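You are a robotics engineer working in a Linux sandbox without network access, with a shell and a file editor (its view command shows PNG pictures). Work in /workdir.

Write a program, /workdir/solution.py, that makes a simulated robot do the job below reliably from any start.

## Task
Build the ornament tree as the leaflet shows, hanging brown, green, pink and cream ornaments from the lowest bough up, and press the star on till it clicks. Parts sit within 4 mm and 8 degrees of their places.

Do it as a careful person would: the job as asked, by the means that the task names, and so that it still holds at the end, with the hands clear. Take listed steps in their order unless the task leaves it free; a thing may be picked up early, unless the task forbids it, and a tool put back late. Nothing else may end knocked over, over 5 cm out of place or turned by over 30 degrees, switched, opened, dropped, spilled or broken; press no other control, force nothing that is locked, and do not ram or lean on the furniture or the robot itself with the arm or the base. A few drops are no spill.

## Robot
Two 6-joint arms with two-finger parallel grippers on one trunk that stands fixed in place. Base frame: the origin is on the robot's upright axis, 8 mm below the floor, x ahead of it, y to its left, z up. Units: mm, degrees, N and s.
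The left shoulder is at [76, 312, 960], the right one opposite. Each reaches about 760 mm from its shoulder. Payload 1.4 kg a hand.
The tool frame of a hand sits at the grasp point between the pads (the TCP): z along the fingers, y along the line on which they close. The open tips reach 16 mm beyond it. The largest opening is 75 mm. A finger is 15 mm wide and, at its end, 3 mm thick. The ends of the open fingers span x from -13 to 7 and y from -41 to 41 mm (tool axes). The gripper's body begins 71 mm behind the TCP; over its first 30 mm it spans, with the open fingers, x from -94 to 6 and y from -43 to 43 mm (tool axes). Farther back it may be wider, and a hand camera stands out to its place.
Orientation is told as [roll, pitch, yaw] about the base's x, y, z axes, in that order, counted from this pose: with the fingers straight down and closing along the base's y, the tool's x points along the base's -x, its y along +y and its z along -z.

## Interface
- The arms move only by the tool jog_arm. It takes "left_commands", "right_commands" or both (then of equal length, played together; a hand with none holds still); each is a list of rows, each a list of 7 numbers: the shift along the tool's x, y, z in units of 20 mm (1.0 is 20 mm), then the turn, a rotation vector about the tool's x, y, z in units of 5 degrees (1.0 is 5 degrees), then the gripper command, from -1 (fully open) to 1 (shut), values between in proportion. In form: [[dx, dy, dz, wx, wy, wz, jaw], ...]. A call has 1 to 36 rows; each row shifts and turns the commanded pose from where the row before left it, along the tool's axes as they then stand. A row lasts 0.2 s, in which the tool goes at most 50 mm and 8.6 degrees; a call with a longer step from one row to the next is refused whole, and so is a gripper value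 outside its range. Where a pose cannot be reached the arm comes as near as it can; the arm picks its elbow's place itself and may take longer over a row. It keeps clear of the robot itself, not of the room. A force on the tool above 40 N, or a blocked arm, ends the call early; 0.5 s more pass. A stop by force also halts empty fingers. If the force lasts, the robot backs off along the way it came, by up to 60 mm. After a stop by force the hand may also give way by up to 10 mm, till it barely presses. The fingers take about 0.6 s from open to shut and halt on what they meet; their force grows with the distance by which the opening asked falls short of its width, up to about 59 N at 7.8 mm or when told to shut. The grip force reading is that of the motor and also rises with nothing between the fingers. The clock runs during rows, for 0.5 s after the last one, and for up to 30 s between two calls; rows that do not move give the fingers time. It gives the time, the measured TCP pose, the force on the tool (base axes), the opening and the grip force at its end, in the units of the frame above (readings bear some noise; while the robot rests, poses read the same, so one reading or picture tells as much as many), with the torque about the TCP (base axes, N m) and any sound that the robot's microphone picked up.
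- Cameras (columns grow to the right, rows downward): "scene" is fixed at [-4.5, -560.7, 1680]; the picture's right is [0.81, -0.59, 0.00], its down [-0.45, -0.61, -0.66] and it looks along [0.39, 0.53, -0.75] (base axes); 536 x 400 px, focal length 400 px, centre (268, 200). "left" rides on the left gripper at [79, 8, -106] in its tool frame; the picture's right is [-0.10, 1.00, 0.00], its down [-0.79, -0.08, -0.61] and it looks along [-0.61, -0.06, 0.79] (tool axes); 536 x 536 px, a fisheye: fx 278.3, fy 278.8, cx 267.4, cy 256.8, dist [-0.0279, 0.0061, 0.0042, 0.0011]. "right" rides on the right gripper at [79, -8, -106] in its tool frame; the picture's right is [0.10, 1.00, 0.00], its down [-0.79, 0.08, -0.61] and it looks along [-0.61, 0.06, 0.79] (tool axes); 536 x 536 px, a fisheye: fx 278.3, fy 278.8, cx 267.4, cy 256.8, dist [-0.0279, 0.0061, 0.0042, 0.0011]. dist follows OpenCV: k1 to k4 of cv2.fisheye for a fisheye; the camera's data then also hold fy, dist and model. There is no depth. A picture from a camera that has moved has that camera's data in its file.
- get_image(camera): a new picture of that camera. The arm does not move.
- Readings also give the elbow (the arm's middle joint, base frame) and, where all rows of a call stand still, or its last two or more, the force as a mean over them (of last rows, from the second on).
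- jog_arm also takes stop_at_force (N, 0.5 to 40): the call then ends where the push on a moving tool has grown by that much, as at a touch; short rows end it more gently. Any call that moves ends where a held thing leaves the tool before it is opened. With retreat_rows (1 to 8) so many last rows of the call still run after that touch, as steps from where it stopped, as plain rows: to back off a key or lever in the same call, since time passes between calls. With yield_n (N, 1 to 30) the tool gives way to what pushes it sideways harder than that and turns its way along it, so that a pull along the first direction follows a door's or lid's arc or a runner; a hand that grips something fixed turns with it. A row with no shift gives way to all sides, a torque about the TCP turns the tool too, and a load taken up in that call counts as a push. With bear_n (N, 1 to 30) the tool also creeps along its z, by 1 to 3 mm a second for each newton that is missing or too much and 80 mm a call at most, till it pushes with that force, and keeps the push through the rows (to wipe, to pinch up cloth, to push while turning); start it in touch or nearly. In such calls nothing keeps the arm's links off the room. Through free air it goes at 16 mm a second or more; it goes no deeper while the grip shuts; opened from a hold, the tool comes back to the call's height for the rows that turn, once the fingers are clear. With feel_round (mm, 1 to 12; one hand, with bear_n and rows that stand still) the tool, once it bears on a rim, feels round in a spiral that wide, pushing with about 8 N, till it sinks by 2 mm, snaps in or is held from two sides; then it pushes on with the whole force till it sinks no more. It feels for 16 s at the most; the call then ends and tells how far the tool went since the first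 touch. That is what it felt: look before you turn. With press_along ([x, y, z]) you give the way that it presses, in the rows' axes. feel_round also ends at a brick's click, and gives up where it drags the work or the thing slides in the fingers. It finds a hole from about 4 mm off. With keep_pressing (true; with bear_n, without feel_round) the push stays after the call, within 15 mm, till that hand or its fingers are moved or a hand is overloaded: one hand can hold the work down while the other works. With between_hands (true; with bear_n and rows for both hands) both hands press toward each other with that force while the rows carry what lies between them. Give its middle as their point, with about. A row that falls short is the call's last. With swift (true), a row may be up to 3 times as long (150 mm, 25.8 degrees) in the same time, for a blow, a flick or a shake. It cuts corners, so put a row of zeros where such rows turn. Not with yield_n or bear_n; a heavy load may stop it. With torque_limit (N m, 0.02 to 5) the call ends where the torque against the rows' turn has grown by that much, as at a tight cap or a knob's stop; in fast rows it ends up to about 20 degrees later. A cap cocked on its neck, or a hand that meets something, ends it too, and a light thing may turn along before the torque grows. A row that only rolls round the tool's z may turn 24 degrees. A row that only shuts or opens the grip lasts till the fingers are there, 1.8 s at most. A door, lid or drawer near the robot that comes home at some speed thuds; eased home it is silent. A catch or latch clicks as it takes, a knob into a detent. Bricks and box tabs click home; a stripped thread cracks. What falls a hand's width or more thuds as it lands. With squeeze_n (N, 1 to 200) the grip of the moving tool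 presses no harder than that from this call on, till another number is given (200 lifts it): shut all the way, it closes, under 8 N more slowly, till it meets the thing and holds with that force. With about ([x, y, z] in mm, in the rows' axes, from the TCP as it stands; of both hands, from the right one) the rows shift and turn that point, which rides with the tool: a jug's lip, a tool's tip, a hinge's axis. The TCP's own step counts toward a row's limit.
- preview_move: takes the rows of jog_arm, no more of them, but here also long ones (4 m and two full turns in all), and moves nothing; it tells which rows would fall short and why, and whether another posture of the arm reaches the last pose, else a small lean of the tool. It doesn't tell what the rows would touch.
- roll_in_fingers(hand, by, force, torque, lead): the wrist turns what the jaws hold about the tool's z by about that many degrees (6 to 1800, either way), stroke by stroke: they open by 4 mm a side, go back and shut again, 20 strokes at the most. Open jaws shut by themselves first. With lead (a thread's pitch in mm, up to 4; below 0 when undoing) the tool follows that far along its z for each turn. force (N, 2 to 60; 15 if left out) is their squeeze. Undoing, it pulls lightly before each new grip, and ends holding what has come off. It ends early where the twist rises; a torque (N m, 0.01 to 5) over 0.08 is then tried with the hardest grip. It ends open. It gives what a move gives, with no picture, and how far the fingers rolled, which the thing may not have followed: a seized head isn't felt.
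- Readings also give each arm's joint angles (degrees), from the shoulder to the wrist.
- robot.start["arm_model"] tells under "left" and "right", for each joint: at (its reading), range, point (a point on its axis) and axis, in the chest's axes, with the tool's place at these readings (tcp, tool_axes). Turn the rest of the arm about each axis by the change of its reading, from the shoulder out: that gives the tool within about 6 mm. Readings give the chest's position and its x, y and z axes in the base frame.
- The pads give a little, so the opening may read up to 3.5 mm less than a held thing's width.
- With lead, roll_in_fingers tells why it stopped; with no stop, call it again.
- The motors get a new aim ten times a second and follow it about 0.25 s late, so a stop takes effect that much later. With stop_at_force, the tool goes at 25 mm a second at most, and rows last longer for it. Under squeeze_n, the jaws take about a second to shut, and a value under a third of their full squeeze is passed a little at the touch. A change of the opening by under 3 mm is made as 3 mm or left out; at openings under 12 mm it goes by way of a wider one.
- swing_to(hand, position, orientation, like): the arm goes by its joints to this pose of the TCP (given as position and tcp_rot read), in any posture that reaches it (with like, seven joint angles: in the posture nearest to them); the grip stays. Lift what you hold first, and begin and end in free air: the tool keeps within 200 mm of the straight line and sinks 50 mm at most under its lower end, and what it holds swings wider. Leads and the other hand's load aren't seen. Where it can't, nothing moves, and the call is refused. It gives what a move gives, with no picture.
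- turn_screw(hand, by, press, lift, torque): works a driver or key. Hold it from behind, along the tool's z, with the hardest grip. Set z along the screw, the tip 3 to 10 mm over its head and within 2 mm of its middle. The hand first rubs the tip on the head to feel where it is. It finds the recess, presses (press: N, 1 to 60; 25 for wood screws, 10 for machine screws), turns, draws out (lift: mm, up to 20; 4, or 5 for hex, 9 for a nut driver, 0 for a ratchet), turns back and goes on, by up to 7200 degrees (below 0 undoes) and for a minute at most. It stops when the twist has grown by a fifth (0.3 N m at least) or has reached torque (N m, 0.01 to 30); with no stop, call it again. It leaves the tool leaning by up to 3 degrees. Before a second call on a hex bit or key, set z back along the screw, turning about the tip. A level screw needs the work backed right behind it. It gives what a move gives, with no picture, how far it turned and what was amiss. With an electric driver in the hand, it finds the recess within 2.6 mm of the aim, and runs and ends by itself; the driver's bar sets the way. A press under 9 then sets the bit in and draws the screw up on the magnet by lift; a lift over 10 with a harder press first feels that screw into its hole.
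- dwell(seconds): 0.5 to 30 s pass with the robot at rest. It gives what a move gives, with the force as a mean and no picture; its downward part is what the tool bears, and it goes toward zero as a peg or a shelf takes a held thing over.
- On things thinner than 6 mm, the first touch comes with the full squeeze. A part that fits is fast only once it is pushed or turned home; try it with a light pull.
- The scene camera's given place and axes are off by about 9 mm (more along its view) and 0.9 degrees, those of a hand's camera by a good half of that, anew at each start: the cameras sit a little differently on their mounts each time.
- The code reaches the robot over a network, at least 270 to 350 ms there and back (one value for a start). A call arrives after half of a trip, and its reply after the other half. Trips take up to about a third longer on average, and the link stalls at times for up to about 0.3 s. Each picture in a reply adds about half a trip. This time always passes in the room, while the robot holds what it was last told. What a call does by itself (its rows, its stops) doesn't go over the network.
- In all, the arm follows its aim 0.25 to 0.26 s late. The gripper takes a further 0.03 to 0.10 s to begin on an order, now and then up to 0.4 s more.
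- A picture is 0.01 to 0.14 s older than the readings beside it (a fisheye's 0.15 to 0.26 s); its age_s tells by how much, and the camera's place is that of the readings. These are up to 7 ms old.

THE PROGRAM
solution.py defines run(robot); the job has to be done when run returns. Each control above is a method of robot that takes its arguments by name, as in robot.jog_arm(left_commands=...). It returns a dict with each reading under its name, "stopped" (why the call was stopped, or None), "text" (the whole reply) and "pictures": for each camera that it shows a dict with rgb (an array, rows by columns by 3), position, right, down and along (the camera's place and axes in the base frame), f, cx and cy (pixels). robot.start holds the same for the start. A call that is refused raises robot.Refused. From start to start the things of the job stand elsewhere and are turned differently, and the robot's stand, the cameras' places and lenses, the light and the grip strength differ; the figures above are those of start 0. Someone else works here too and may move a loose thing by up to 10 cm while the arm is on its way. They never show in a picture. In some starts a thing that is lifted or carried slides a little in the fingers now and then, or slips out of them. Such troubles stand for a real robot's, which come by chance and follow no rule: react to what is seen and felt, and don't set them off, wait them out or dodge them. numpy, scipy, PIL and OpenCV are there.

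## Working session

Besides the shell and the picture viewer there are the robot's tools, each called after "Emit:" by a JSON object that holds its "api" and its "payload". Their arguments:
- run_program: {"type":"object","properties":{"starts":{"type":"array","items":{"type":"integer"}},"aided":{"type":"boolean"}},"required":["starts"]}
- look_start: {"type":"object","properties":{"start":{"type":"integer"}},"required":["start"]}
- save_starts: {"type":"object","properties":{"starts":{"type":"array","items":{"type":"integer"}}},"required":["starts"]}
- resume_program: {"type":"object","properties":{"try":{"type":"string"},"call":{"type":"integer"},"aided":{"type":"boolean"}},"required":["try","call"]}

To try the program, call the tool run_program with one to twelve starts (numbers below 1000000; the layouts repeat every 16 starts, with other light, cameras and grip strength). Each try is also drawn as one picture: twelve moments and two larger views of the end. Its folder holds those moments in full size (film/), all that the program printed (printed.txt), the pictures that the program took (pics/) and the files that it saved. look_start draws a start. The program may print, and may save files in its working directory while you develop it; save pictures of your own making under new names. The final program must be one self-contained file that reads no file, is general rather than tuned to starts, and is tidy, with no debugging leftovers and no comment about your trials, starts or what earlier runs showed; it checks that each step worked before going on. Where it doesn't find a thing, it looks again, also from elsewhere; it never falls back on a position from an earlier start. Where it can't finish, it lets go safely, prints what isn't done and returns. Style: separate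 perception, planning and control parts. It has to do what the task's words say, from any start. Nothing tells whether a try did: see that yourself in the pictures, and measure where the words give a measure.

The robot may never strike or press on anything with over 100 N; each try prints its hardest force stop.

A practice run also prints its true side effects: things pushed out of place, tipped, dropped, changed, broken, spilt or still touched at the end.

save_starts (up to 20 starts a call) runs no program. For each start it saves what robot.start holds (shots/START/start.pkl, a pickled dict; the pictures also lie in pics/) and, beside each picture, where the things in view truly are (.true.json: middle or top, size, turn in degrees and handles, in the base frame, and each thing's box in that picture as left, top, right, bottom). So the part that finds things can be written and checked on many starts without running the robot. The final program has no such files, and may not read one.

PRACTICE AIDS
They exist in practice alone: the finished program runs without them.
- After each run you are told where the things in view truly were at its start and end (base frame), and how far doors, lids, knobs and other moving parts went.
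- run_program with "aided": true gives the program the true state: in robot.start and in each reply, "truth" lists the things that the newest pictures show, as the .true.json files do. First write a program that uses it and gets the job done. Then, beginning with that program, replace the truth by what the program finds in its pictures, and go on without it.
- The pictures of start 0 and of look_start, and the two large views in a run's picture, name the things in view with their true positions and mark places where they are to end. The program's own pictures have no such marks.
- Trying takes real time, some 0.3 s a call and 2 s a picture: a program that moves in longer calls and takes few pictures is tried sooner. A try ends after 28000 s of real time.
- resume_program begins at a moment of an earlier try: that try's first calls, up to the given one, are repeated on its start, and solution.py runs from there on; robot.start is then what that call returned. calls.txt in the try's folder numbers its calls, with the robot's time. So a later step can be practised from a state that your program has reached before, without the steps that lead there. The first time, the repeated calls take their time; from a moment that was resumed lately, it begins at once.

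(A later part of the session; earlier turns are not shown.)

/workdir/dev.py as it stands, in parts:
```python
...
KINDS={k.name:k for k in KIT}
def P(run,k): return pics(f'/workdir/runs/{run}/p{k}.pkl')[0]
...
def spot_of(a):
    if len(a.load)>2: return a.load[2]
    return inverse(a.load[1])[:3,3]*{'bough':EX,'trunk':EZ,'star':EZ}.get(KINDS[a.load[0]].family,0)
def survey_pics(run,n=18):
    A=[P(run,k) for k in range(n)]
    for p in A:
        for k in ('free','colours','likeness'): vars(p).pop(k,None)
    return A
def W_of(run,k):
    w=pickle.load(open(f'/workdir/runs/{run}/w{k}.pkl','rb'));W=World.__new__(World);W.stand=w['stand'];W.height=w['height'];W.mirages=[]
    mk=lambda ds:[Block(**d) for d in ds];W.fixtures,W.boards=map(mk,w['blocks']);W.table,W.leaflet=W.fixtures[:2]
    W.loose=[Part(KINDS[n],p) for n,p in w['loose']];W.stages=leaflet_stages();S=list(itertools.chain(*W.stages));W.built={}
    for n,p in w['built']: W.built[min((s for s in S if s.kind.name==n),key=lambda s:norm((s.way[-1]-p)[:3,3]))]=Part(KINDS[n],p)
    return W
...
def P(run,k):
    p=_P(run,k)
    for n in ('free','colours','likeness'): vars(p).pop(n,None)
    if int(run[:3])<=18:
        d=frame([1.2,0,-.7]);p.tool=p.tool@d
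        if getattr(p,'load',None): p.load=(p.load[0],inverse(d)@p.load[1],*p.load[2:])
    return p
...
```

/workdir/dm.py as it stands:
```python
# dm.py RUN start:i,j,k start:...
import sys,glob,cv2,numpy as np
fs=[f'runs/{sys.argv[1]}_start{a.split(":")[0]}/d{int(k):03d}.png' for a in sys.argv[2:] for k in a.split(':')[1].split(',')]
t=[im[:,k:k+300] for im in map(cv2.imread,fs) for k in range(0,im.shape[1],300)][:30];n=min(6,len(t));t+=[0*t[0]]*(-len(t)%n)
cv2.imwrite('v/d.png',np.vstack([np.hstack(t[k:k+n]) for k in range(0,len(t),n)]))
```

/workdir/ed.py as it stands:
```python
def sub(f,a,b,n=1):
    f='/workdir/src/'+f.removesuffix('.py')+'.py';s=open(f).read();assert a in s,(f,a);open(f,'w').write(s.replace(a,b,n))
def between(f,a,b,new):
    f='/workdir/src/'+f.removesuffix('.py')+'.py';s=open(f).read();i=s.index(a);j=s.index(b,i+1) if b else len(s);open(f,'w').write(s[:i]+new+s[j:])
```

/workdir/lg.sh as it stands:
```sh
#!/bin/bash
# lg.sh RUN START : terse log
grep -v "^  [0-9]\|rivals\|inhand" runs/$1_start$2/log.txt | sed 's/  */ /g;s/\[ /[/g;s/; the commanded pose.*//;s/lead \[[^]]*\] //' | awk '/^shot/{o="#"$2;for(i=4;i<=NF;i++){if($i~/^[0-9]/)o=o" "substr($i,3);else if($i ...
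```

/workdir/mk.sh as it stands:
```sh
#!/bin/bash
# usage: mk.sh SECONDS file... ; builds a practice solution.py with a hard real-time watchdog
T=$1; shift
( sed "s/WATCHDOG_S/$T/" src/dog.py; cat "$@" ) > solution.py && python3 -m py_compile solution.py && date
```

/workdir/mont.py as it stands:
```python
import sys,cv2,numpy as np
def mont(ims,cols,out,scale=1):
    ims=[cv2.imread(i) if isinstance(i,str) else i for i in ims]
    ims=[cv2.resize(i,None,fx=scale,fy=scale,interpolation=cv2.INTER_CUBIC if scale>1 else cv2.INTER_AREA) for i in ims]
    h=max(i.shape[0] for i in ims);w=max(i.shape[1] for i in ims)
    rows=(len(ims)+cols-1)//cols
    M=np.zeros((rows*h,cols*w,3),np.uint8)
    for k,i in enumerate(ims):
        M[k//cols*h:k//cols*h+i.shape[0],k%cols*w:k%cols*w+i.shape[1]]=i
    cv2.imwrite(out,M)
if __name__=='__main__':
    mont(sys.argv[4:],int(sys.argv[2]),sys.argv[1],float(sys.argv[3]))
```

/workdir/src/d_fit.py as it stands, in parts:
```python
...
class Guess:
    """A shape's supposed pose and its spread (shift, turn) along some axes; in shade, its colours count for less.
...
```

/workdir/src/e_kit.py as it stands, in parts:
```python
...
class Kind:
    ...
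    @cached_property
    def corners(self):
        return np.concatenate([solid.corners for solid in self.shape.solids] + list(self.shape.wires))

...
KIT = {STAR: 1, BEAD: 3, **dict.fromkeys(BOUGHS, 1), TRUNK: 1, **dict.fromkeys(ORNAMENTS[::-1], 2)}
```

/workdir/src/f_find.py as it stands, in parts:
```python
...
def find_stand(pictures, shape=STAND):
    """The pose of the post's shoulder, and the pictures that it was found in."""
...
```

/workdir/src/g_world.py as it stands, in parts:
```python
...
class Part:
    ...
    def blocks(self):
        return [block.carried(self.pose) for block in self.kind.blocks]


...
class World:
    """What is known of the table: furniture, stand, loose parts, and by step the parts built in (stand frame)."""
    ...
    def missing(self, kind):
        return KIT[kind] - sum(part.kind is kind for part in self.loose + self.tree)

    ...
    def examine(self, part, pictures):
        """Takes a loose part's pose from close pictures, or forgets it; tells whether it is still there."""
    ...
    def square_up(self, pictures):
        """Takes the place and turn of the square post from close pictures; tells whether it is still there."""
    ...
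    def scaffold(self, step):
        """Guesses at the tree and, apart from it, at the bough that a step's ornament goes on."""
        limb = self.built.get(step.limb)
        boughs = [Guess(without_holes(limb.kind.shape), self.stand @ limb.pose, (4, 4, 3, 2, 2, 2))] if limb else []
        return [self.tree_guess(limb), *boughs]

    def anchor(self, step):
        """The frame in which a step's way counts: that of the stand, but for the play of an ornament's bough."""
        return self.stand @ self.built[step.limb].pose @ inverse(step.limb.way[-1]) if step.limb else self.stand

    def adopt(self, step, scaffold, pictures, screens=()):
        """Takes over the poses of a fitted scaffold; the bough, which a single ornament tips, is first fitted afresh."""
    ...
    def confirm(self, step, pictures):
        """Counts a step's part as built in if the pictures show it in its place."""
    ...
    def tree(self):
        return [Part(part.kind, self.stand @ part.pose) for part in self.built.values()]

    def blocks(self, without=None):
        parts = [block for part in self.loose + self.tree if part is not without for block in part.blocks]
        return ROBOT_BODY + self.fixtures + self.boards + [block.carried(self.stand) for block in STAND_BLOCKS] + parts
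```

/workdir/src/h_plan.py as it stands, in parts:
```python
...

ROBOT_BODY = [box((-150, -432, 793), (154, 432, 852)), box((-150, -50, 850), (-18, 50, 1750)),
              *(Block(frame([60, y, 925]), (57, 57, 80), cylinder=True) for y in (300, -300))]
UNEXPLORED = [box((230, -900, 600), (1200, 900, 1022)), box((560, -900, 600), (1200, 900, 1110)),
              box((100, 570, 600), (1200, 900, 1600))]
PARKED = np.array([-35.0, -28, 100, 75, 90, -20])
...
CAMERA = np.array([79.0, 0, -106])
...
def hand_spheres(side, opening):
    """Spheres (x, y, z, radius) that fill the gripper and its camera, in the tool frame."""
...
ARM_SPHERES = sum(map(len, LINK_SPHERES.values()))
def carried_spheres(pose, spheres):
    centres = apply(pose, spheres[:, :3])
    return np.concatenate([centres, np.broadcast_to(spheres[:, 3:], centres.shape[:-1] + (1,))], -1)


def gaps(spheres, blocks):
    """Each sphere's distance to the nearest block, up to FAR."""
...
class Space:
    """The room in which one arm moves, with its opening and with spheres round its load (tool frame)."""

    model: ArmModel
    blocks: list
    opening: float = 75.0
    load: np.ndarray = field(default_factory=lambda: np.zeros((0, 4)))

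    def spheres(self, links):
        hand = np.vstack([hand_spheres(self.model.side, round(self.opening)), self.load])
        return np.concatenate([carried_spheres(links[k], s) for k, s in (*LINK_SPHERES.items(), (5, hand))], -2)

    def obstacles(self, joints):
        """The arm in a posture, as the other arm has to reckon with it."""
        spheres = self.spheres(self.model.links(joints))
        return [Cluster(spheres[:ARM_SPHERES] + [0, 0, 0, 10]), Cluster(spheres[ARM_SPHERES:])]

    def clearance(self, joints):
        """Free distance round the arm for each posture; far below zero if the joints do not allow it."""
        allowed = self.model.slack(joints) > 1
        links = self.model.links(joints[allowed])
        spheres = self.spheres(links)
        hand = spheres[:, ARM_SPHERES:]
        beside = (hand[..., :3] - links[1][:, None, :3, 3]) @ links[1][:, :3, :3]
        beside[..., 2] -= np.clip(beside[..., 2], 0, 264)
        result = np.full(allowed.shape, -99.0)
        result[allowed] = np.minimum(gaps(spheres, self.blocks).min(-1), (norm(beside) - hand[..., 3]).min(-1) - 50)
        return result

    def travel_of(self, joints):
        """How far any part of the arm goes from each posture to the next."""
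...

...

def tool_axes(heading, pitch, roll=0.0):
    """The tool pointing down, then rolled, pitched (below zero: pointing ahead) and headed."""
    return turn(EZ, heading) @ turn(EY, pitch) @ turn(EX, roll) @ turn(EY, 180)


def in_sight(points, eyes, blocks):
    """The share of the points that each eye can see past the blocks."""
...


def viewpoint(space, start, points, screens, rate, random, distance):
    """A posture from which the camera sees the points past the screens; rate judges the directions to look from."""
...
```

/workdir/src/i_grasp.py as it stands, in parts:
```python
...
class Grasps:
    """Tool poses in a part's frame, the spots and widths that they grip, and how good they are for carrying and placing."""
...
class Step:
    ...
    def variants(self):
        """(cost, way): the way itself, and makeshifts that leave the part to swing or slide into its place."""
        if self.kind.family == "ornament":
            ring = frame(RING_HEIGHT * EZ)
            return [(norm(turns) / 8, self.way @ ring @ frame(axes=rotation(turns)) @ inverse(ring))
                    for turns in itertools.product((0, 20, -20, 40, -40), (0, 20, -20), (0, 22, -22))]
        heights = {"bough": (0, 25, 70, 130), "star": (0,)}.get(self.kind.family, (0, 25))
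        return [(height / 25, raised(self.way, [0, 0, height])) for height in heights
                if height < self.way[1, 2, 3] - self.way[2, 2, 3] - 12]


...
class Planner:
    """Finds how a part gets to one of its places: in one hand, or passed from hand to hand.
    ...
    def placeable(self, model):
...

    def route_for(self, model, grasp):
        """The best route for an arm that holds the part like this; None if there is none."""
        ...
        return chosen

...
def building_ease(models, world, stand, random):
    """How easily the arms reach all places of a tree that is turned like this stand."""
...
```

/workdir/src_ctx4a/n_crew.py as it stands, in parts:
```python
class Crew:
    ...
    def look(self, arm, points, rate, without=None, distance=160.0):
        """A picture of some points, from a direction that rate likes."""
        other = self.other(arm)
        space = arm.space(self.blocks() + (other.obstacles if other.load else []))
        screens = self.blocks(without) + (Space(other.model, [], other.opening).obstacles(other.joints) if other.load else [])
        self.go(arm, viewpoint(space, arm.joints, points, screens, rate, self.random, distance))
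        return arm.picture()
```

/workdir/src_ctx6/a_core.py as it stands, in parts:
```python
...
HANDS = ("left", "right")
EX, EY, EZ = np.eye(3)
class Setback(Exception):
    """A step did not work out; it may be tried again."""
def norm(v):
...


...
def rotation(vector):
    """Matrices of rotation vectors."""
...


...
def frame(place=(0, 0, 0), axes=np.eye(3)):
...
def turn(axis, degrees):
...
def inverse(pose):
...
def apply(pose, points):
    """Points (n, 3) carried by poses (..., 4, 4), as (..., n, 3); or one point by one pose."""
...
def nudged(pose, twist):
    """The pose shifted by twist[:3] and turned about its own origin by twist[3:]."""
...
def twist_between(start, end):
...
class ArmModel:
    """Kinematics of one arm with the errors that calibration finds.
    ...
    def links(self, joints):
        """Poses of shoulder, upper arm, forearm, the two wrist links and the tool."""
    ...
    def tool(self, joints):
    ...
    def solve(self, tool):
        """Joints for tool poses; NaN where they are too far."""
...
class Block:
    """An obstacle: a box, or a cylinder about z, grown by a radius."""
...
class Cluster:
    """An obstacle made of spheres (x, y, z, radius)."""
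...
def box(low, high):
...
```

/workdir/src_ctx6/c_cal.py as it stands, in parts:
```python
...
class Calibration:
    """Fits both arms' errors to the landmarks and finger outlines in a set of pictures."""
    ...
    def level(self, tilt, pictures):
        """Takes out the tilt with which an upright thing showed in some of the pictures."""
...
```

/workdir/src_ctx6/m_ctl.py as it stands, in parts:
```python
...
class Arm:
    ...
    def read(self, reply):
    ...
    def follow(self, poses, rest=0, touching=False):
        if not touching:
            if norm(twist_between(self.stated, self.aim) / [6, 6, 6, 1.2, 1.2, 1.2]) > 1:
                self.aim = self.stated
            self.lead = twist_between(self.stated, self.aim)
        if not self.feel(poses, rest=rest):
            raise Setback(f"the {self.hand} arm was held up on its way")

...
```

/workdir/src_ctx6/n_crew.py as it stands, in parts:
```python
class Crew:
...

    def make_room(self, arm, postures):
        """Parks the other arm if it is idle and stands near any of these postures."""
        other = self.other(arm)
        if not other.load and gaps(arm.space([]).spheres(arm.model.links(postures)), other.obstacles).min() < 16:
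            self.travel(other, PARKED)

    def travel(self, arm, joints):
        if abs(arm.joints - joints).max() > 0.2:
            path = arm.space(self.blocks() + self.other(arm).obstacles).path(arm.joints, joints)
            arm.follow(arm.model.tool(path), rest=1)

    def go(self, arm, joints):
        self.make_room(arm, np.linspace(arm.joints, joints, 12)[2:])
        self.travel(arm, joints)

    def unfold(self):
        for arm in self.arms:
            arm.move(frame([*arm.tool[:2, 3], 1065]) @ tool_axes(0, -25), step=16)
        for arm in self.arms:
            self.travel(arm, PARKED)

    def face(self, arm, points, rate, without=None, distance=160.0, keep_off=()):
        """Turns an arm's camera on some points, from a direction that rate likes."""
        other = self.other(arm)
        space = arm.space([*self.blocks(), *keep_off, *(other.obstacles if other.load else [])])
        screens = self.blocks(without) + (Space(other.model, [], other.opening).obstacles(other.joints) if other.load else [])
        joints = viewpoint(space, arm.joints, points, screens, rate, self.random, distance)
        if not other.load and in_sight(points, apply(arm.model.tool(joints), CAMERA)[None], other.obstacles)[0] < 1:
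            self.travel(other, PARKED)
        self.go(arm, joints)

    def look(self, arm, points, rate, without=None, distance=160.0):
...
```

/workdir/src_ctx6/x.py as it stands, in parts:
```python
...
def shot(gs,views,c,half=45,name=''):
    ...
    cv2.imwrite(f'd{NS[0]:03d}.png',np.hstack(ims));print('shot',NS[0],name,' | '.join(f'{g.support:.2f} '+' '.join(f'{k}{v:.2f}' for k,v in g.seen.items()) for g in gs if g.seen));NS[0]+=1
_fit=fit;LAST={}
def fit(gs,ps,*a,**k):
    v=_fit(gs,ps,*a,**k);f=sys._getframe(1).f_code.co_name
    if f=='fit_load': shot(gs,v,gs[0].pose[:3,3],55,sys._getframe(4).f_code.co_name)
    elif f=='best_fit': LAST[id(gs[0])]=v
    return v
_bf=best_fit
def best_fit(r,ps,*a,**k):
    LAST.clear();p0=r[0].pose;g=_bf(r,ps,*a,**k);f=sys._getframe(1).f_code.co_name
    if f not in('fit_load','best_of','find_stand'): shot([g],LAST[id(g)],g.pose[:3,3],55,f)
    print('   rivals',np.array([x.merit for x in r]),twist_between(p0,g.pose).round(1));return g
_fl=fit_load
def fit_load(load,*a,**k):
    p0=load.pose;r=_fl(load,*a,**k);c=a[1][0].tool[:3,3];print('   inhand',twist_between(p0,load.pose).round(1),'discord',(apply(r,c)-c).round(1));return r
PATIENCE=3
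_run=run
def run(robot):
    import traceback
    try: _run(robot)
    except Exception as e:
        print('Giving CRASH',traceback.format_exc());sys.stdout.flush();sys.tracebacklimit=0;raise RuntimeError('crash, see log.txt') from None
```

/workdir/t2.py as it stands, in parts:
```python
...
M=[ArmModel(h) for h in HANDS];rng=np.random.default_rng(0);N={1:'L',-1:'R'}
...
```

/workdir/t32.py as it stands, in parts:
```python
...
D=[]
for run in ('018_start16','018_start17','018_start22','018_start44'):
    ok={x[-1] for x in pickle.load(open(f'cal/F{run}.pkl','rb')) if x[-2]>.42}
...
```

```bash
cd /workdir && cat > /tmp/e.py <<'EOF'
from ed import *
between('h_plan','ROBOT_BODY = ','UNEXPLORED','''ROBOT_BODY = [replace(block, radius=14) for block in (
    box((-150, -432, 793), (154, 432, 852)), box((-150, -50, 850), (-18, 50, 1750)),
    *(Block(frame([60, y, 935]), (57, 57, 90), cylinder=True) for y in (300, -300)))]
''')
sub('h_plan','''    """The room in which one arm moves, with its opening and with spheres round its load (tool frame)."""
''','''    """The room in which one arm moves, with its opening and spheres round its load (tool frame); shunned blocks seem nearer."""
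''')
sub('h_plan','''np.zeros((0, 4)))

    def spheres''','''np.zeros((0, 4)))
    shunned: list = field(default_factory=list)

    def spheres''')
sub('h_plan','''        return [Cluster(spheres[:ARM_SPHERES] + [0, 0, 0, 10]), Cluster(spheres[ARM_SPHERES:])]
''','''        hand = hand_spheres(self.model.side, round(self.opening))
        spheres[:, 3] += np.r_[[10] * ARM_SPHERES, 6 * (hand[:, 2] < -70), [0] * len(self.load)]
        return [Cluster(spheres[:ARM_SPHERES]), Cluster(spheres[ARM_SPHERES:])]
''')
sub('h_plan','''        result[allowed] = np.minimum(gaps(spheres, self.blocks).min(-1), (norm(beside) - hand[..., 3]).min(-1) - 50)
''','''        result[allowed] = np.min([gaps(spheres, self.blocks).min(-1), (norm(beside) - hand[..., 3]).min(-1) - 50], 0)
        if self.shunned:
            result[allowed] = np.minimum(result[allowed], 0.4 * gaps(spheres, self.shunned).min(-1))
''')
between('h_plan','    def corners(self','def tool_axes','''
class Trip:
    """The search for a free way between two postures; near these, it may come as close to things as they do."""

    def __init__(self, space, start, goal, random):
        self.space, self.ends, self.random = space, np.array([start, goal]), random
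        self.room, self.places = space.clearance(self.ends), space.model.tool(self.ends)[:, :3, 3]

    def free_part(self, a, b):
        """The postures along a straight leg as far as it is free, and whether that is all of it."""
        joints = self.space.between(a, b)
        away = norm(self.space.model.tool(joints)[:, None, :3, 3] - self.places) + abs(joints[:, None] - self.ends).max(-1)
        free = self.space.clearance(joints) >= np.minimum((self.room - 1.5 + 0.08 * away).min(1), 16)
        return joints[:np.argmin(np.r_[True, free[1:], False])], free[1:].all()

    def free(self, a, b):
        return self.free_part(a, b)[1]

    def venture(self, tree):
        """A random posture, mostly one near those of a tree."""
        random, model = self.random, self.space.model
        if random.random() < 0.3:
            return random.uniform([-70, -30, 50, 0, 50, -100], [70, 40, 130, 85, 130, 100])
        twist = np.r_[random.normal([0, 0, 60], 65), random.normal(0, 20, 3)] * random.uniform(0.3, 1.5)
        return model.solve(nudged(model.tool(tree[random.integers(len(tree))][-1]), twist))

    def corners(self):
        """Postures joined by free straight legs, found by growing random trees from both ends."""
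        if self.free(*self.ends):
            return self.ends
        trees = [[[end]] for end in self.ends]
        for step in range(1500):
            own, other = trees[step % 2], trees[1 - step % 2]
            aim = self.venture(own)
            if np.isnan(aim).any():
                continue
            branch = min(own, key=lambda way: norm(way[-1] - aim))
            reached, _ = self.free_part(branch[-1], aim)
            if len(reached) > 2:
                own.append(branch + [reached[-1]])
                facing = min(other, key=lambda way: norm(way[-1] - reached[-1]) * self.random.uniform(0.6, 1))
                if self.free(reached[-1], facing[-1]):
                    return self.shortened((own[-1] + facing[::-1])[::-1 if step % 2 else 1])
        raise Setback("found no free way for the arm")

    def shortened(self, way):
        """A way without needless corners; that of a load is also drawn taut, which keeps it low."""
        way, kept = [q for a, b in itertools.pairwise(way) for q in np.linspace(a, b, 4)[:-1]] + way[-1:], [0]
        for k in range(len(way) - 1):
            if k == kept[-1]:
                kept.append(next((j for j in range(len(way) - 1, k + 1, -1) if self.free(way[k], way[j])), k + 1))
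        way = np.array(way)[kept]
        for share, k in itertools.product((0.5, 0.5, 0.25) if len(self.space.load) else (), range(1, len(way) - 1)):
            corner = way[k] + share * ((way[k - 1] + way[k + 1]) / 2 - way[k])
            if self.free(way[k - 1], corner) and self.free(corner, way[k + 1]):
                way[k] = corner
        return way

    def poses(self, speed=42.0):
        """One tool pose for each row of the way, closer together near obstacles and at corners."""
        rows, space = [], self.space
        for a, b in itertools.pairwise(self.corners()):
            joints = space.between(a, b)
            steps = space.travel_of(joints)
            run = np.r_[0, np.cumsum(steps)]
            pace = np.clip(np.minimum(1.2 * space.clearance(joints), 10 + np.minimum(run, 0.5 * (run[-1] - run))), 8, speed)
            clock = np.r_[0, np.cumsum(steps / pace[1:] + 1e-6)]
            share = np.interp(np.linspace(0, clock[-1], int(clock[-1]) + 2)[1:], clock, np.linspace(0, 1, len(clock)))
            rows.append(a + share[:, None] * (b - a))
        return space.model.tool(np.concatenate(rows))


''')
between('n_crew','    def make_room(self','    def unfold','''    def make_room(self, arm, postures):
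        """Parks the other arm if it stands near any of these postures."""
        other = self.other(arm)
        if gaps(arm.space([]).spheres(arm.model.links(postures)), other.obstacles).min() < 16:
            self.travel(other, PARKED)

    def travel(self, arm, joints):
        """Moves an arm by a free way; if the robot balks at that, by one that gives its other parts a wider berth."""
        if abs(arm.joints - joints).max() > 0.5:
            other = self.other(arm).obstacles
            space = arm.space(self.blocks() + other)
            try:
                arm.follow(Trip(space, arm.joints, joints, self.random).poses(), rest=1)
            except Balk:
                arm.follow(Trip(replace(space, shunned=ROBOT_BODY + other), arm.joints, joints, self.random).poses(), rest=1)

    def go(self, arm, joints):
        """Moves an arm once the other one, if it is idle, is parked; arms that cross are undone in the order that works."""
        other = self.other(arm)
        if np.isnan(joints).any():
            raise Setback("a pose is out of reach")
        if not other.load and abs(other.joints - PARKED).max() > 3:
            try:
                self.travel(other, PARKED)
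            except Setback:
                self.travel(arm, PARKED)
                self.travel(other, PARKED)
        self.travel(arm, joints)

''')
sub('n_crew','''        joints = viewpoint(space, arm.joints, points, screens, rate, self.random, distance)
        if not other.load and in_sight(points, apply(arm.model.tool(joints), CAMERA)[None], other.obstacles)[0] < 1:
            self.travel(other, PARKED)
        self.go(arm, joints)
''','''        self.go(arm, viewpoint(space, arm.joints, points, screens, rate, self.random, distance))
''')
sub('m_ctl','''            raise Setback(f"the {self.hand} arm was held up on its way")''','''            raise (Balk if "would meet" in self.reply["text"] else Setback)(f"the {self.hand} arm was held up on its way")''')
EOF
PYTHONPATH=. python3 /tmp/e.py; grep -n "class Setback" -A4 src/a_core.py; ./lg.sh 018 17 130 | tail -62
```

```text
28:class Setback(Exception):
29-    """A step did not work out; it may be tried again."""
30-
31-
32-def norm(v):
LINKS 384 SURVEY 75 [566.36 -39.48 985.1 ] {} #0 90; 
===== trunk 61.3 76 10:32:57 #1 88; PICK -1 -3.1 0 [-6. 0. -6.] [0.05 1. 0. ] [0.86 -0.04 -0.51] #2 86; #3 58h71; ROUTE right 1.0 
===== longest bough 250.0 108 10:35:41 #9 85w92h82; PICK 1 -12.6 0 [43. -2. 7.] [0. 0.96 0.28] [-0.12 0.28 -0.95] #10 79w91h63; PA
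===== brown ball 443.9 118 10:38:21 #17 70w91; PICK -1 -1.2 0 [2. 3. 3.] [0.72 -0.7 0.03] [-0.54 -0.58 -0.61] #18 71w72; ROUTE rig
===== brown ball 491.7 124 10:39:14 #22 72w77; PICK -1 -8.9 3 [-2. 2. 1.] [0.73 0.69 -0.01] [0.64 -0.69 -0.34] #23 83w86; PASS -8.
===== bead 627.9 142 10:41:44 #31 88h88; PICK -1 -1.5 0 [-2. -4. 3.] [-0.88 0.47 0. ] [0.4 0.74 -0.55] #32 84; ROUTE right 0.0 #33
===== long bough 683.6 148 10:42:58 #37 79w92h89; PICK 1 -7.5 0 [4. 0. 11.] [0. 1. 0.] [-0.34 0. -0.94] #38 82w95h52; PASS -4.3 [-
===== green ball 837.6 164 10:45:36 #45 56w37; PICK -1 -1.5 0 [-3. 3. 4.] [0.61 0.79 -0.02] [0.54 -0.43 -0.73] #46 61w90; ROUTE ri
===== green ball 897.2 174 10:46:46 #50 62w96; PICK -1 -4.1 0 [4. -1. -1.] [0.26 0.96 -0.07] [-0.91 0.26 0.31] #51 55w94; PASS -3.
===== bead 999.1 185 10:48:31 #57 90h85; PICK -1 -1.5 0 [3. -1. 2.] [-0.37 -0.93 0. ] [-0.77 0.31 -0.56] #58 88; ROUTE right 0.0 #
===== short bough 1037.4 191 10:49:47 #63 78w88h91; PICK 1 -6.4 0 [0. 0. 12.] [0. 1. 0.] [-0.05 0. -1. ] #64 88w94h81; PASS -4.4 [
Trying again: the short bough is not to be seen in the fingers. #67 72w93h57; #68 81w80; 
===== short bough 1128.8 211 10:51:30 PASS -4.4 [-34. -0. -0.] [0. -0. 1.] [1. 0.02 0. ] #69 63w85h63; #70 59w64h56; ROUTE right 0
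===== pink drop 1223.4 217 10:53:26 #75 74w80; PICK -1 -1.8 0 [4. 1. 4.] [0.29 -0.96 -0.03] [-0.65 -0.18 -0.74] #76 85w92; ROUTE r
===== pink drop 1279.8 225 10:54:36 #80 53w26; PICK -1 -9.0 3 [0. -0. 7.] [-0.41 -0.91 0. ] [-0.02 0.01 -1. ] #81 79w90; PASS -8.2
===== bead 1443.2 246 10:57:21 #89 91h94; PICK -1 -1.5 0 [-3. -3. 3.] [-0.7 0.71 0. ] [0.59 0.59 -0.55] #90 87; ROUTE right 0.0 #9
===== shortest bough 1503.8 252 10:58:45 #95 87w96h85; PICK 1 -6.3 0 [1. 0. 12.] [0. -1. 0.] [-0.1 -0. -0.99] #96 84w95h84; PASS -
===== cream drop 1631.4 264 11:00:56 #103 77w91; PICK -1 -1.6 0 [4. -1. 4.] [-0.24 -0.97 -0. ] [-0.66 0.17 -0.73] #104 83w93; ROUT
===== cream drop 1692.4 272 11:01:57 #108 67w68; PICK -1 -6.6 3 [-1. 3. 6.] [0.95 0.32 -0. ] [0.15 -0.45 -0.88] #109 82w88; PASS -
Trying again: found no way to place the cream drop. #113 78w83; #114 74w70; 
===== cream drop 1834.5 349 11:05:36 
Trying again: found no way to place the cream drop. #115 85w94; #116 74w69; 
===== cream drop 1889.0 384 11:07:00 
Trying again: found no way to place the cream drop. #117 77w81; #118 69w66; 
===== cream drop 1953.0 418 11:08:25 ROUTE left 3.5355339059327378 #119 82w94 73w76 70w83; HOVER [-2.5 1.6 0.8 2.6 -1.3 1.1] 
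Giving up: found no way to place the cream drop. Not done: cream drop, star. 
```

```bash
cd /workdir && cat > /tmp/e.py <<'EOF'
from ed import *
sub('a_core','''may be tried again."""

''','''may be tried again."""


class Balk(Setback):
    """The robot would not go on, lest it meet itself."""

''')
EOF
PYTHONPATH=. python3 /tmp/e.py; ./lg.sh 018 17 900 | grep "cream drop 1692"; python3 dm.py 018 17:110,111,112,119 17:113,114
```

```text
===== cream drop 1692.4 272 11:01:57 #108 67w68; PICK -1 -6.6 3 [-1. 3. 6.] [0.95 0.32 -0. ] [0.15 -0.45 -0.88] #109 82w88; PASS -6.1 [6. 3. 0.] [-0.43 0.9 -0.06] [-0.9 -0.43 -0.02] #110 75w94; #111 79w95; ROUTE left 2.5 #112 78w83 67w81 73w83; HOVER [-10.8 3. 12.6 -2.4 -18.1 2.6] 
```

View /workdir/v/d.png

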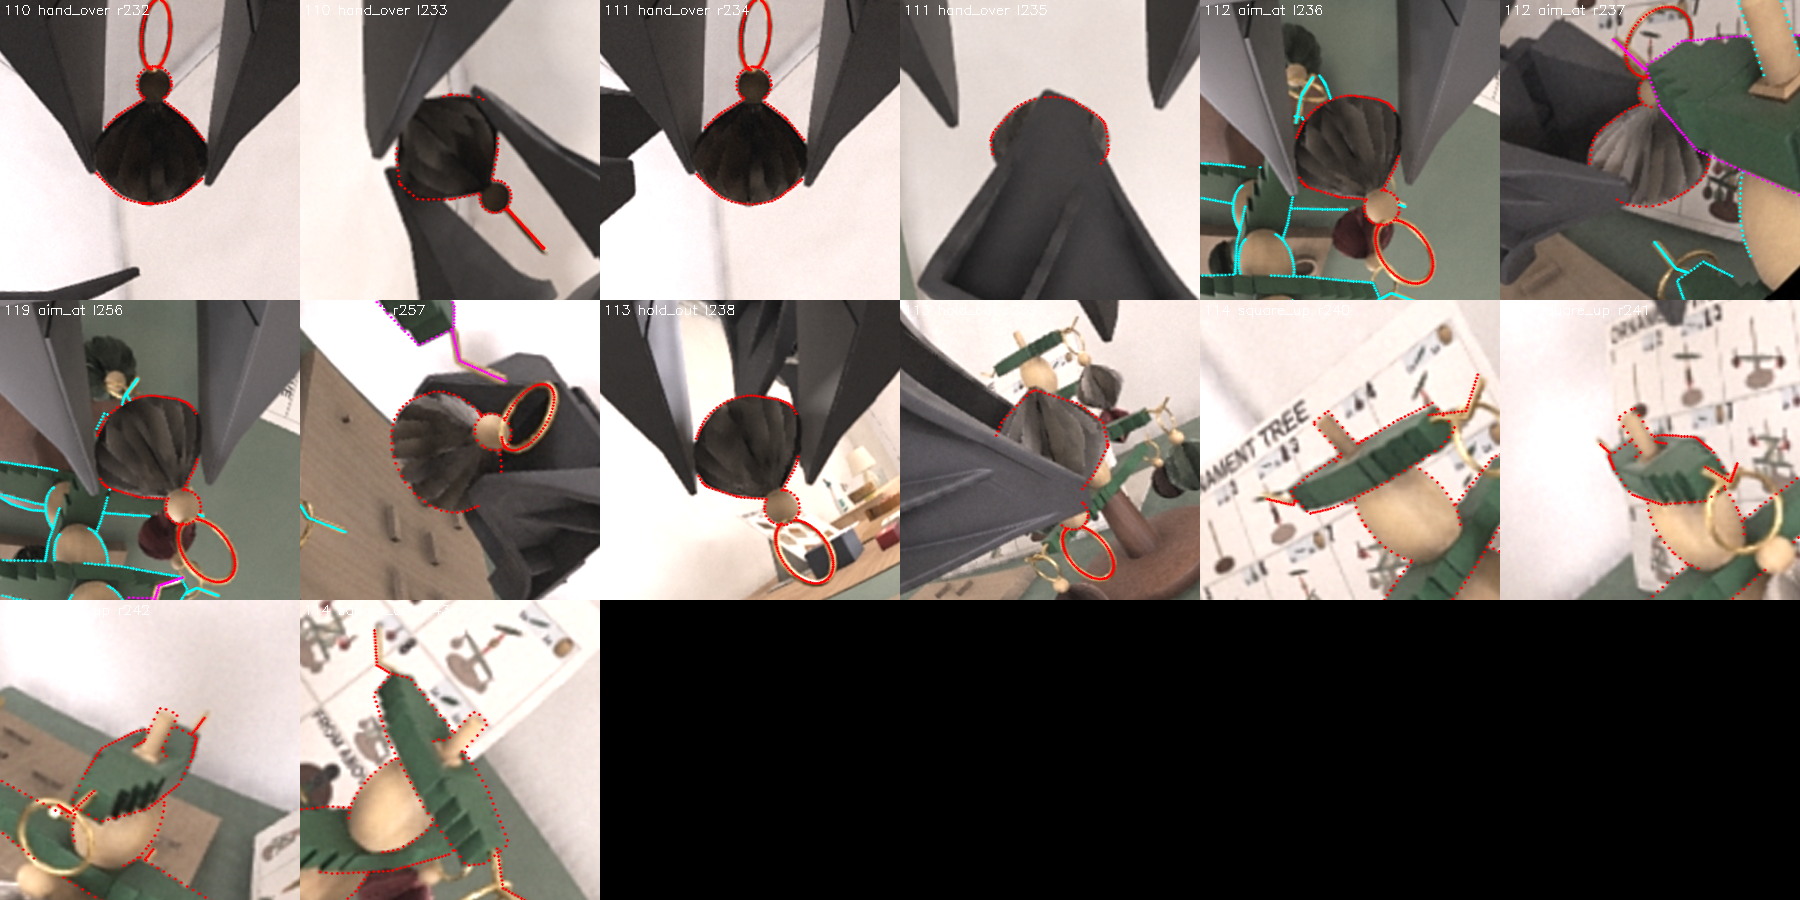

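```bash
cd /workdir && cat > /tmp/e.py <<'EOF'
from ed import *
sub('i_grasp','''            return [(norm(turns) / 8, self.way @ ring @ frame(axes=rotation(turns)) @ inverse(ring))
                    for turns in itertools.product((0, 20, -20, 40, -40), (0, 20, -20), (0, 22, -22))]''','''            return [(norm(np.divide(turns, (11, 8, 8))), self.way @ ring @ frame(axes=rotation(turns)) @ inverse(ring))
                    for turns in itertools.product(range(-80, 81, 20), (-20, 0, 20), range(-34, 35, 17))]''')
EOF
PYTHONPATH=. python3 /tmp/e.py; grep -n "def W_of" -A16 dev.py; cat t2.py; cat > t38.py <<'EOF'
exec(open('dev.py').read())
run='018_start17';W=W_of(run,15);a,b=P(run,244 if 0 else 256),P(run,257);M=[ArmModel('left',a.errors),ArmModel('right',b.errors)]
steps=[s for s in W.stages[-2] if s not in W.built];print(len(steps),[twist_between(s.way[-1],p.pose).round(1) for s,p in W.built.items() if s.kind.family=='bough'])
for lee in(0,3,6):
    t=time.time();Pl=Planner(M,{s:W.anchor(s) for s in steps},W.blocks(),W.fixtures[0],np.random.default_rng(0),lee)
    out=[]
    for d in (-40,-20,0,20,40):
        g=Grasps(inverse(turn(EY,d)@a.load[1])[None],np.zeros((1,3)),np.array([a.opening]),np.zeros(1),np.zeros(1));r=Pl.route_for(M[0],g);out.append(r and round(r.cost,1))
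    t1=time.time();print(lee,out,[(Pl.placeable(m)>-np.inf).sum() for m in M],round(t1-t),round(time.time()-t1))
EOF
timeout 500 python3 t38.py
```

```text
76:def W_of(run,k):
77-    w=pickle.load(open(f'/workdir/runs/{run}/w{k}.pkl','rb'));W=World.__new__(World);W.stand=w['stand'];W.height=w['height'];W.mirages=[]
78-    mk=lambda ds:[Block(**d) for d in ds];W.fixtures,W.boards=map(mk,w['blocks']);W.table,W.leaflet=W.fixtures[:2]
79-    W.loose=[Part(KINDS[n],p) for n,p in w['loose']];W.stages=leaflet_stages();S=list(itertools.chain(*W.stages));W.built={}
80-    for n,p in w['built']: W.built[min((s for s in S if s.kind.name==n),key=lambda s:norm((s.way[-1]-p)[:3,3]))]=Part(KINDS[n],p)
81-    return W
82-def fingers(p): return np.concatenate([along_line(apply(p.tool,(FINGERTIP+p.opening/2*EY)*[1,s,1]),1.5)[0] for s in (1,-1)])
83-def marks(gs,p): return [apply(g.pose,m[1]) for g in gs for m in visible_marks(g,gs,p)]
84-_P=P
85-def P(run,k):
86-    p=_P(run,k)
87-    for n in ('free','colours','likeness'): vars(p).pop(n,None)
88-    if int(run[:3])<=18:
89-        d=frame([1.2,0,-.7]);p.tool=p.tool@d
90-        if getattr(p,'load',None): p.load=(p.load[0],inverse(d)@p.load[1],*p.load[2:])
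91-    return p
92-def aims(run):
exec(open('dev.py').read())
M=[ArmModel(h) for h in HANDS];rng=np.random.default_rng(0);N={1:'L',-1:'R'}
FAM=os.environ.get('FAM','tr bo or be st')
for s in map(int,sys.argv[1:]):
  for yaw in (0,90):
    W=snapped(s);t0=time.time();W.stand=frame(W.stand[:3,3])@turn(EZ,yaw+[t for t in truth(s) if 'stand' in t['name']][0]['yaw']);out=[]
    M=list(cal(s)[1].values())
    for stage in leaflet_stages():
      while stage:
        k=stage[0].kind;parts=[p for p in W.loose if p.kind is k];st=stage[0];r='none'
        if parts and k.family[:2] in FAM:
            p=parts[0]
            for lee in (0,3,6):
                P=Planner(M,stage,W.stand,W.blocks(p),W.table,rng,lee);o=P.pick(p,W.bed(p))
                if o or all(P.picking(m,p,W.bed(p)).max()<-99 for m in M): break
            if o:
                mer,m,g=o;r=N[m.side]
                for _ in range(3):
                    w=P.route_for(m,g)
                    if w: st=w.step;r+='*'*round(w.cost);break
                    me=P.meeting(m,g);m=P.partner(m);g=me.grasp;r+=N[m.side]
                r+=f'{-mer:.0f}'
            else: r='XXX('+''.join(N[m.side] for m in M if P.picking(m,p,W.bed(p)).max()>-99)+'/'+''.join(N[m.side] for m in M if P.placeable(m).max()>-99)+')'
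            out.append(k.family[:2]+':'+r)
        if parts: W.loose.remove(parts[0])
        stage.remove(st);W.built[st]=Part(k,st.way[-1])
    print(s,round(time.time()-t0),round(wrap(bearing(W.stand[:3,0]),180)),*out,flush=True)
1 [array([0. , 0. , 0. , 0. , 0. , 0.4]), array([0. , 0. , 0. , 0. , 0. , 0.7]), array([0. , 0. , 0. , 0. , 0. , 0.8]), array([0. , 0. , 0. , 0. , 0. , 0.6])]
0 [None, None, None, np.float64(2.5), np.float64(2.1)] [np.int64(358), np.int64(2)] 1 1
3 [None, None, np.float64(3.1), np.float64(2.5), np.float64(2.1)] [np.int64(1139), np.int64(44)] 1 6
6 [np.float64(8.4), np.float64(8.0), np.float64(3.1), np.float64(2.5), np.float64(2.1)] [np.int64(4084), np.int64(1267)] 2 41
```

```bash
cd /workdir && sed -i 's/Planner(M,stage,W.stand,W.blocks(p)/Planner(M,{x:W.stand for x in stage},W.blocks(p)/' t2.py && cat > /tmp/e.py <<'EOF'
from ed import *
between('x','_fit=fit;','PATIENCE=3','''_fit=fit;LAST={}
def fit(gs,ps,*a,**k):
    v=_fit(gs,ps,*a,**k)
    if sys._getframe(1).f_code.co_name=='best_fit': LAST[id(gs[0])]=v
    return v
_bf=best_fit
def best_fit(r,ps,*a,**k):
    LAST.clear();p0=r[0].pose;g=_bf(r,ps,*a,**k);f=sys._getframe(1).f_code.co_name
    if f=='adopt': print('   limb',round(g.merit,2),twist_between(p0,g.pose).round(1));return g
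    if f not in('best_of','find_stand'): shot([g,*k.get('screens',())],LAST[id(g)],g.pose[:3,3],55,f)
    print('   rivals',np.array([x.merit for x in r]),twist_between(p0,g.pose).round(1));return g
_fl=fit_load
def fit_load(load,spot,ps,others=(),unsure=False):
    p0=load.pose;c=ps[0].tool[:3,3]
    try: v,(g,h)=_fl(load,spot,ps,others,unsure)
    except Setback: shot([Guess(load.kind.shape,ps[0].tool@p0)],ps,c,55,'LOST');raise
    shot([g,*others,h],v,apply(g.pose,15*EZ*(load.kind.family=='ornament')),55,sys._getframe(2).f_code.co_name)
    print('   inhand',twist_between(p0,load.pose).round(1),'discord',(apply(v[1].pose@inverse(ps[1].pose),c)-c).round(1));return v,[g,h]
_co=Trip.corners
def _k(self):
    t=time.process_time()
    try: w=_co(self)
    except Setback: print('NOWAY',self.space.model.side,self.ends.round(1).tolist(),self.room.round());raise
    if len(w)>2: print('   trip',len(w),round(time.process_time()-t),'top',self.space.model.tool(w)[:,2,3].max().round(),'load'*bool(len(self.space.load)))
    return w
Trip.corners=_k
''')
sub('x','PATIENCE=3','PATIENCE=4')
EOF
PYTHONPATH=. python3 /tmp/e.py; grep -n "shot 10[6-8]" runs/018_start17/log.txt; cat > t24.py <<'EOF'
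# smoke test of the logging wrappers
exec(open('dev.py').read());exec(open('src/x.py').read());os.chdir('/tmp')
run='018_start17';W=W_of(run,15);a,b=P(run,236),P(run,237);s=[s for s in W.stages[-2] if s not in W.built][0]
def f():
    def g():
        sc=W.scaffold(s);W.adopt(s,sc,*fit_load(Part(KINDS[a.load[0]],a.load[1]),spot_of(a),[a,b],sc,True))
    g()
f()
s=[s for s in W.stages[-2] if s in W.built][0];del W.built[s];print(W.confirm(s,[P(run,227),P(run,228)]))
print(W.examine([p for p in W.loose if 'cream' in p.kind.name][0],[P(run,229),P(run,230)]))
print(W.square_up([P(run,k) for k in range(240,244)]))
M=ArmModel('left',a.errors);sp=Space(M,W.blocks(),40,carried_spheres(a.load[1],KINDS[a.load[0]].spheres));rng=np.random.default_rng(0)
for sh in ([],ROBOT_BODY): print(Trip(replace(sp,shunned=sh),M.solve(P(run,235).tool),M.solve(a.tool),rng).poses().shape)
A=survey_pics('018_start16');M={h:ArmModel(h) for h in HANDS};C=Calibration(A,M);st,v=find_stand(A);C.level(np.degrees(np.cross(EZ,st[:3,2])),v)
W=World(A,C.cloud,find_stand(A)[0]);print({k.name:W.missing(k) for k in KIT})
print(building_ease(list(M.values()),W,W.stand,rng))
EOF
timeout 550 python3 t24.py 2>&1 | cut -c1-200
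```

```text
802:shot 106 aim_at 0.72 cream0.73 wood0.70 wire0.71 | 0.77 wood0.71 walnut0.83 fir0.71 wire0.81 | 0.65 fir0.56 wire0.78
812:shot 107 confirm 0.74 cream0.75 wood0.73 wire0.72
818:shot 108 examine 0.67 cream0.64 wood0.68 wire0.68
   rivals [0.19 0.7  0.49 0.34 0.46] [ 2.8 -0.3 -7.7  5.1 18.  -3.4]
   rivals [0.7  0.7  0.5  0.49] [ 1.2 -0.1  0.2  0.  -0.   0.1]
shot 0 f 0.77 cream0.77 wood0.54 wire0.81 | 0.68 wood0.70 walnut0.73 fir0.58 wire0.82 | 0.72 fir0.70 wire0.77 | 0.45 grey0.47
   inhand [ -7.4  -1.3   2.9 -10.3  -3.5 -15.4] discord [-1.  -1.   1.8]
   limb 0.84 [ 0.1  0.5  0.7  2.2 -0.4  0.1]
   limb 0.89 [-0.4 -0.2 -0.   2.2 -0.5  0.1]
shot 1 confirm 0.74 cream0.75 wood0.68 wire0.71 | 0.79 wood0.81 walnut0.66 fir0.78 wire0.86 | 0.91 fir0.93 wire0.85
   rivals [0.72 0.58 0.72] [-0.1 -1.6  0.2  0.4 -1.4 -1.4]
CONFIRM [-0.5  1.5  0.2 -0.9  1.1 -1.4]
True
shot 2 examine 0.67 cream0.65 wood0.60 wire0.69
   rivals [0.64 0.64 0.41 0.64 0.64 0.64 0.41 0.65] [-0.7  0.   1.5  0.8 -0.2  5. ]
True
shot 3 square_up 0.77 wood0.84 walnut0.78 fir0.74 wire0.79
   rivals [0.28 0.27 0.27 0.29 0.31 0.32 0.78 0.78 0.78 0.78 0.78 0.33 0.29 0.3  0.29 0.28 0.28 0.29] [-0.3 -0.3 -0.2  0.2 -0.1 80.3]
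True
   trip 3 0 top 1148.0 load
(18, 4, 4)
   trip 3 0 top 1148.0 load
(22, 4, 4)
   rivals [0.83 0.79 0.83] [  0.1   1.3  12.1   0.6   0.6 113.6]
LINKS 135
   rivals [0.83 0.81 0.83] [  0.9  -1.1  16.    0.    0.  113.5]
{'star': 0, 'bead': 0, 'longest bough': 0, 'long bough': 0, 'short bough': 0, 'shortest bough': 0, 'trunk': 0, 'cream drop': 0, 'pink drop': 0, 'green ball': 0, 'brown ball': 0}
-16.474936255326114
```

```bash
cd /workdir && nproc; free -g | head -2; ./mk.sh 6000 src/[a-z]_*.py src/x.py
```

```text
2
               total        used        free      shared  buff/cache   available
Mem:               3           0           3           0           0           3
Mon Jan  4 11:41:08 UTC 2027
```

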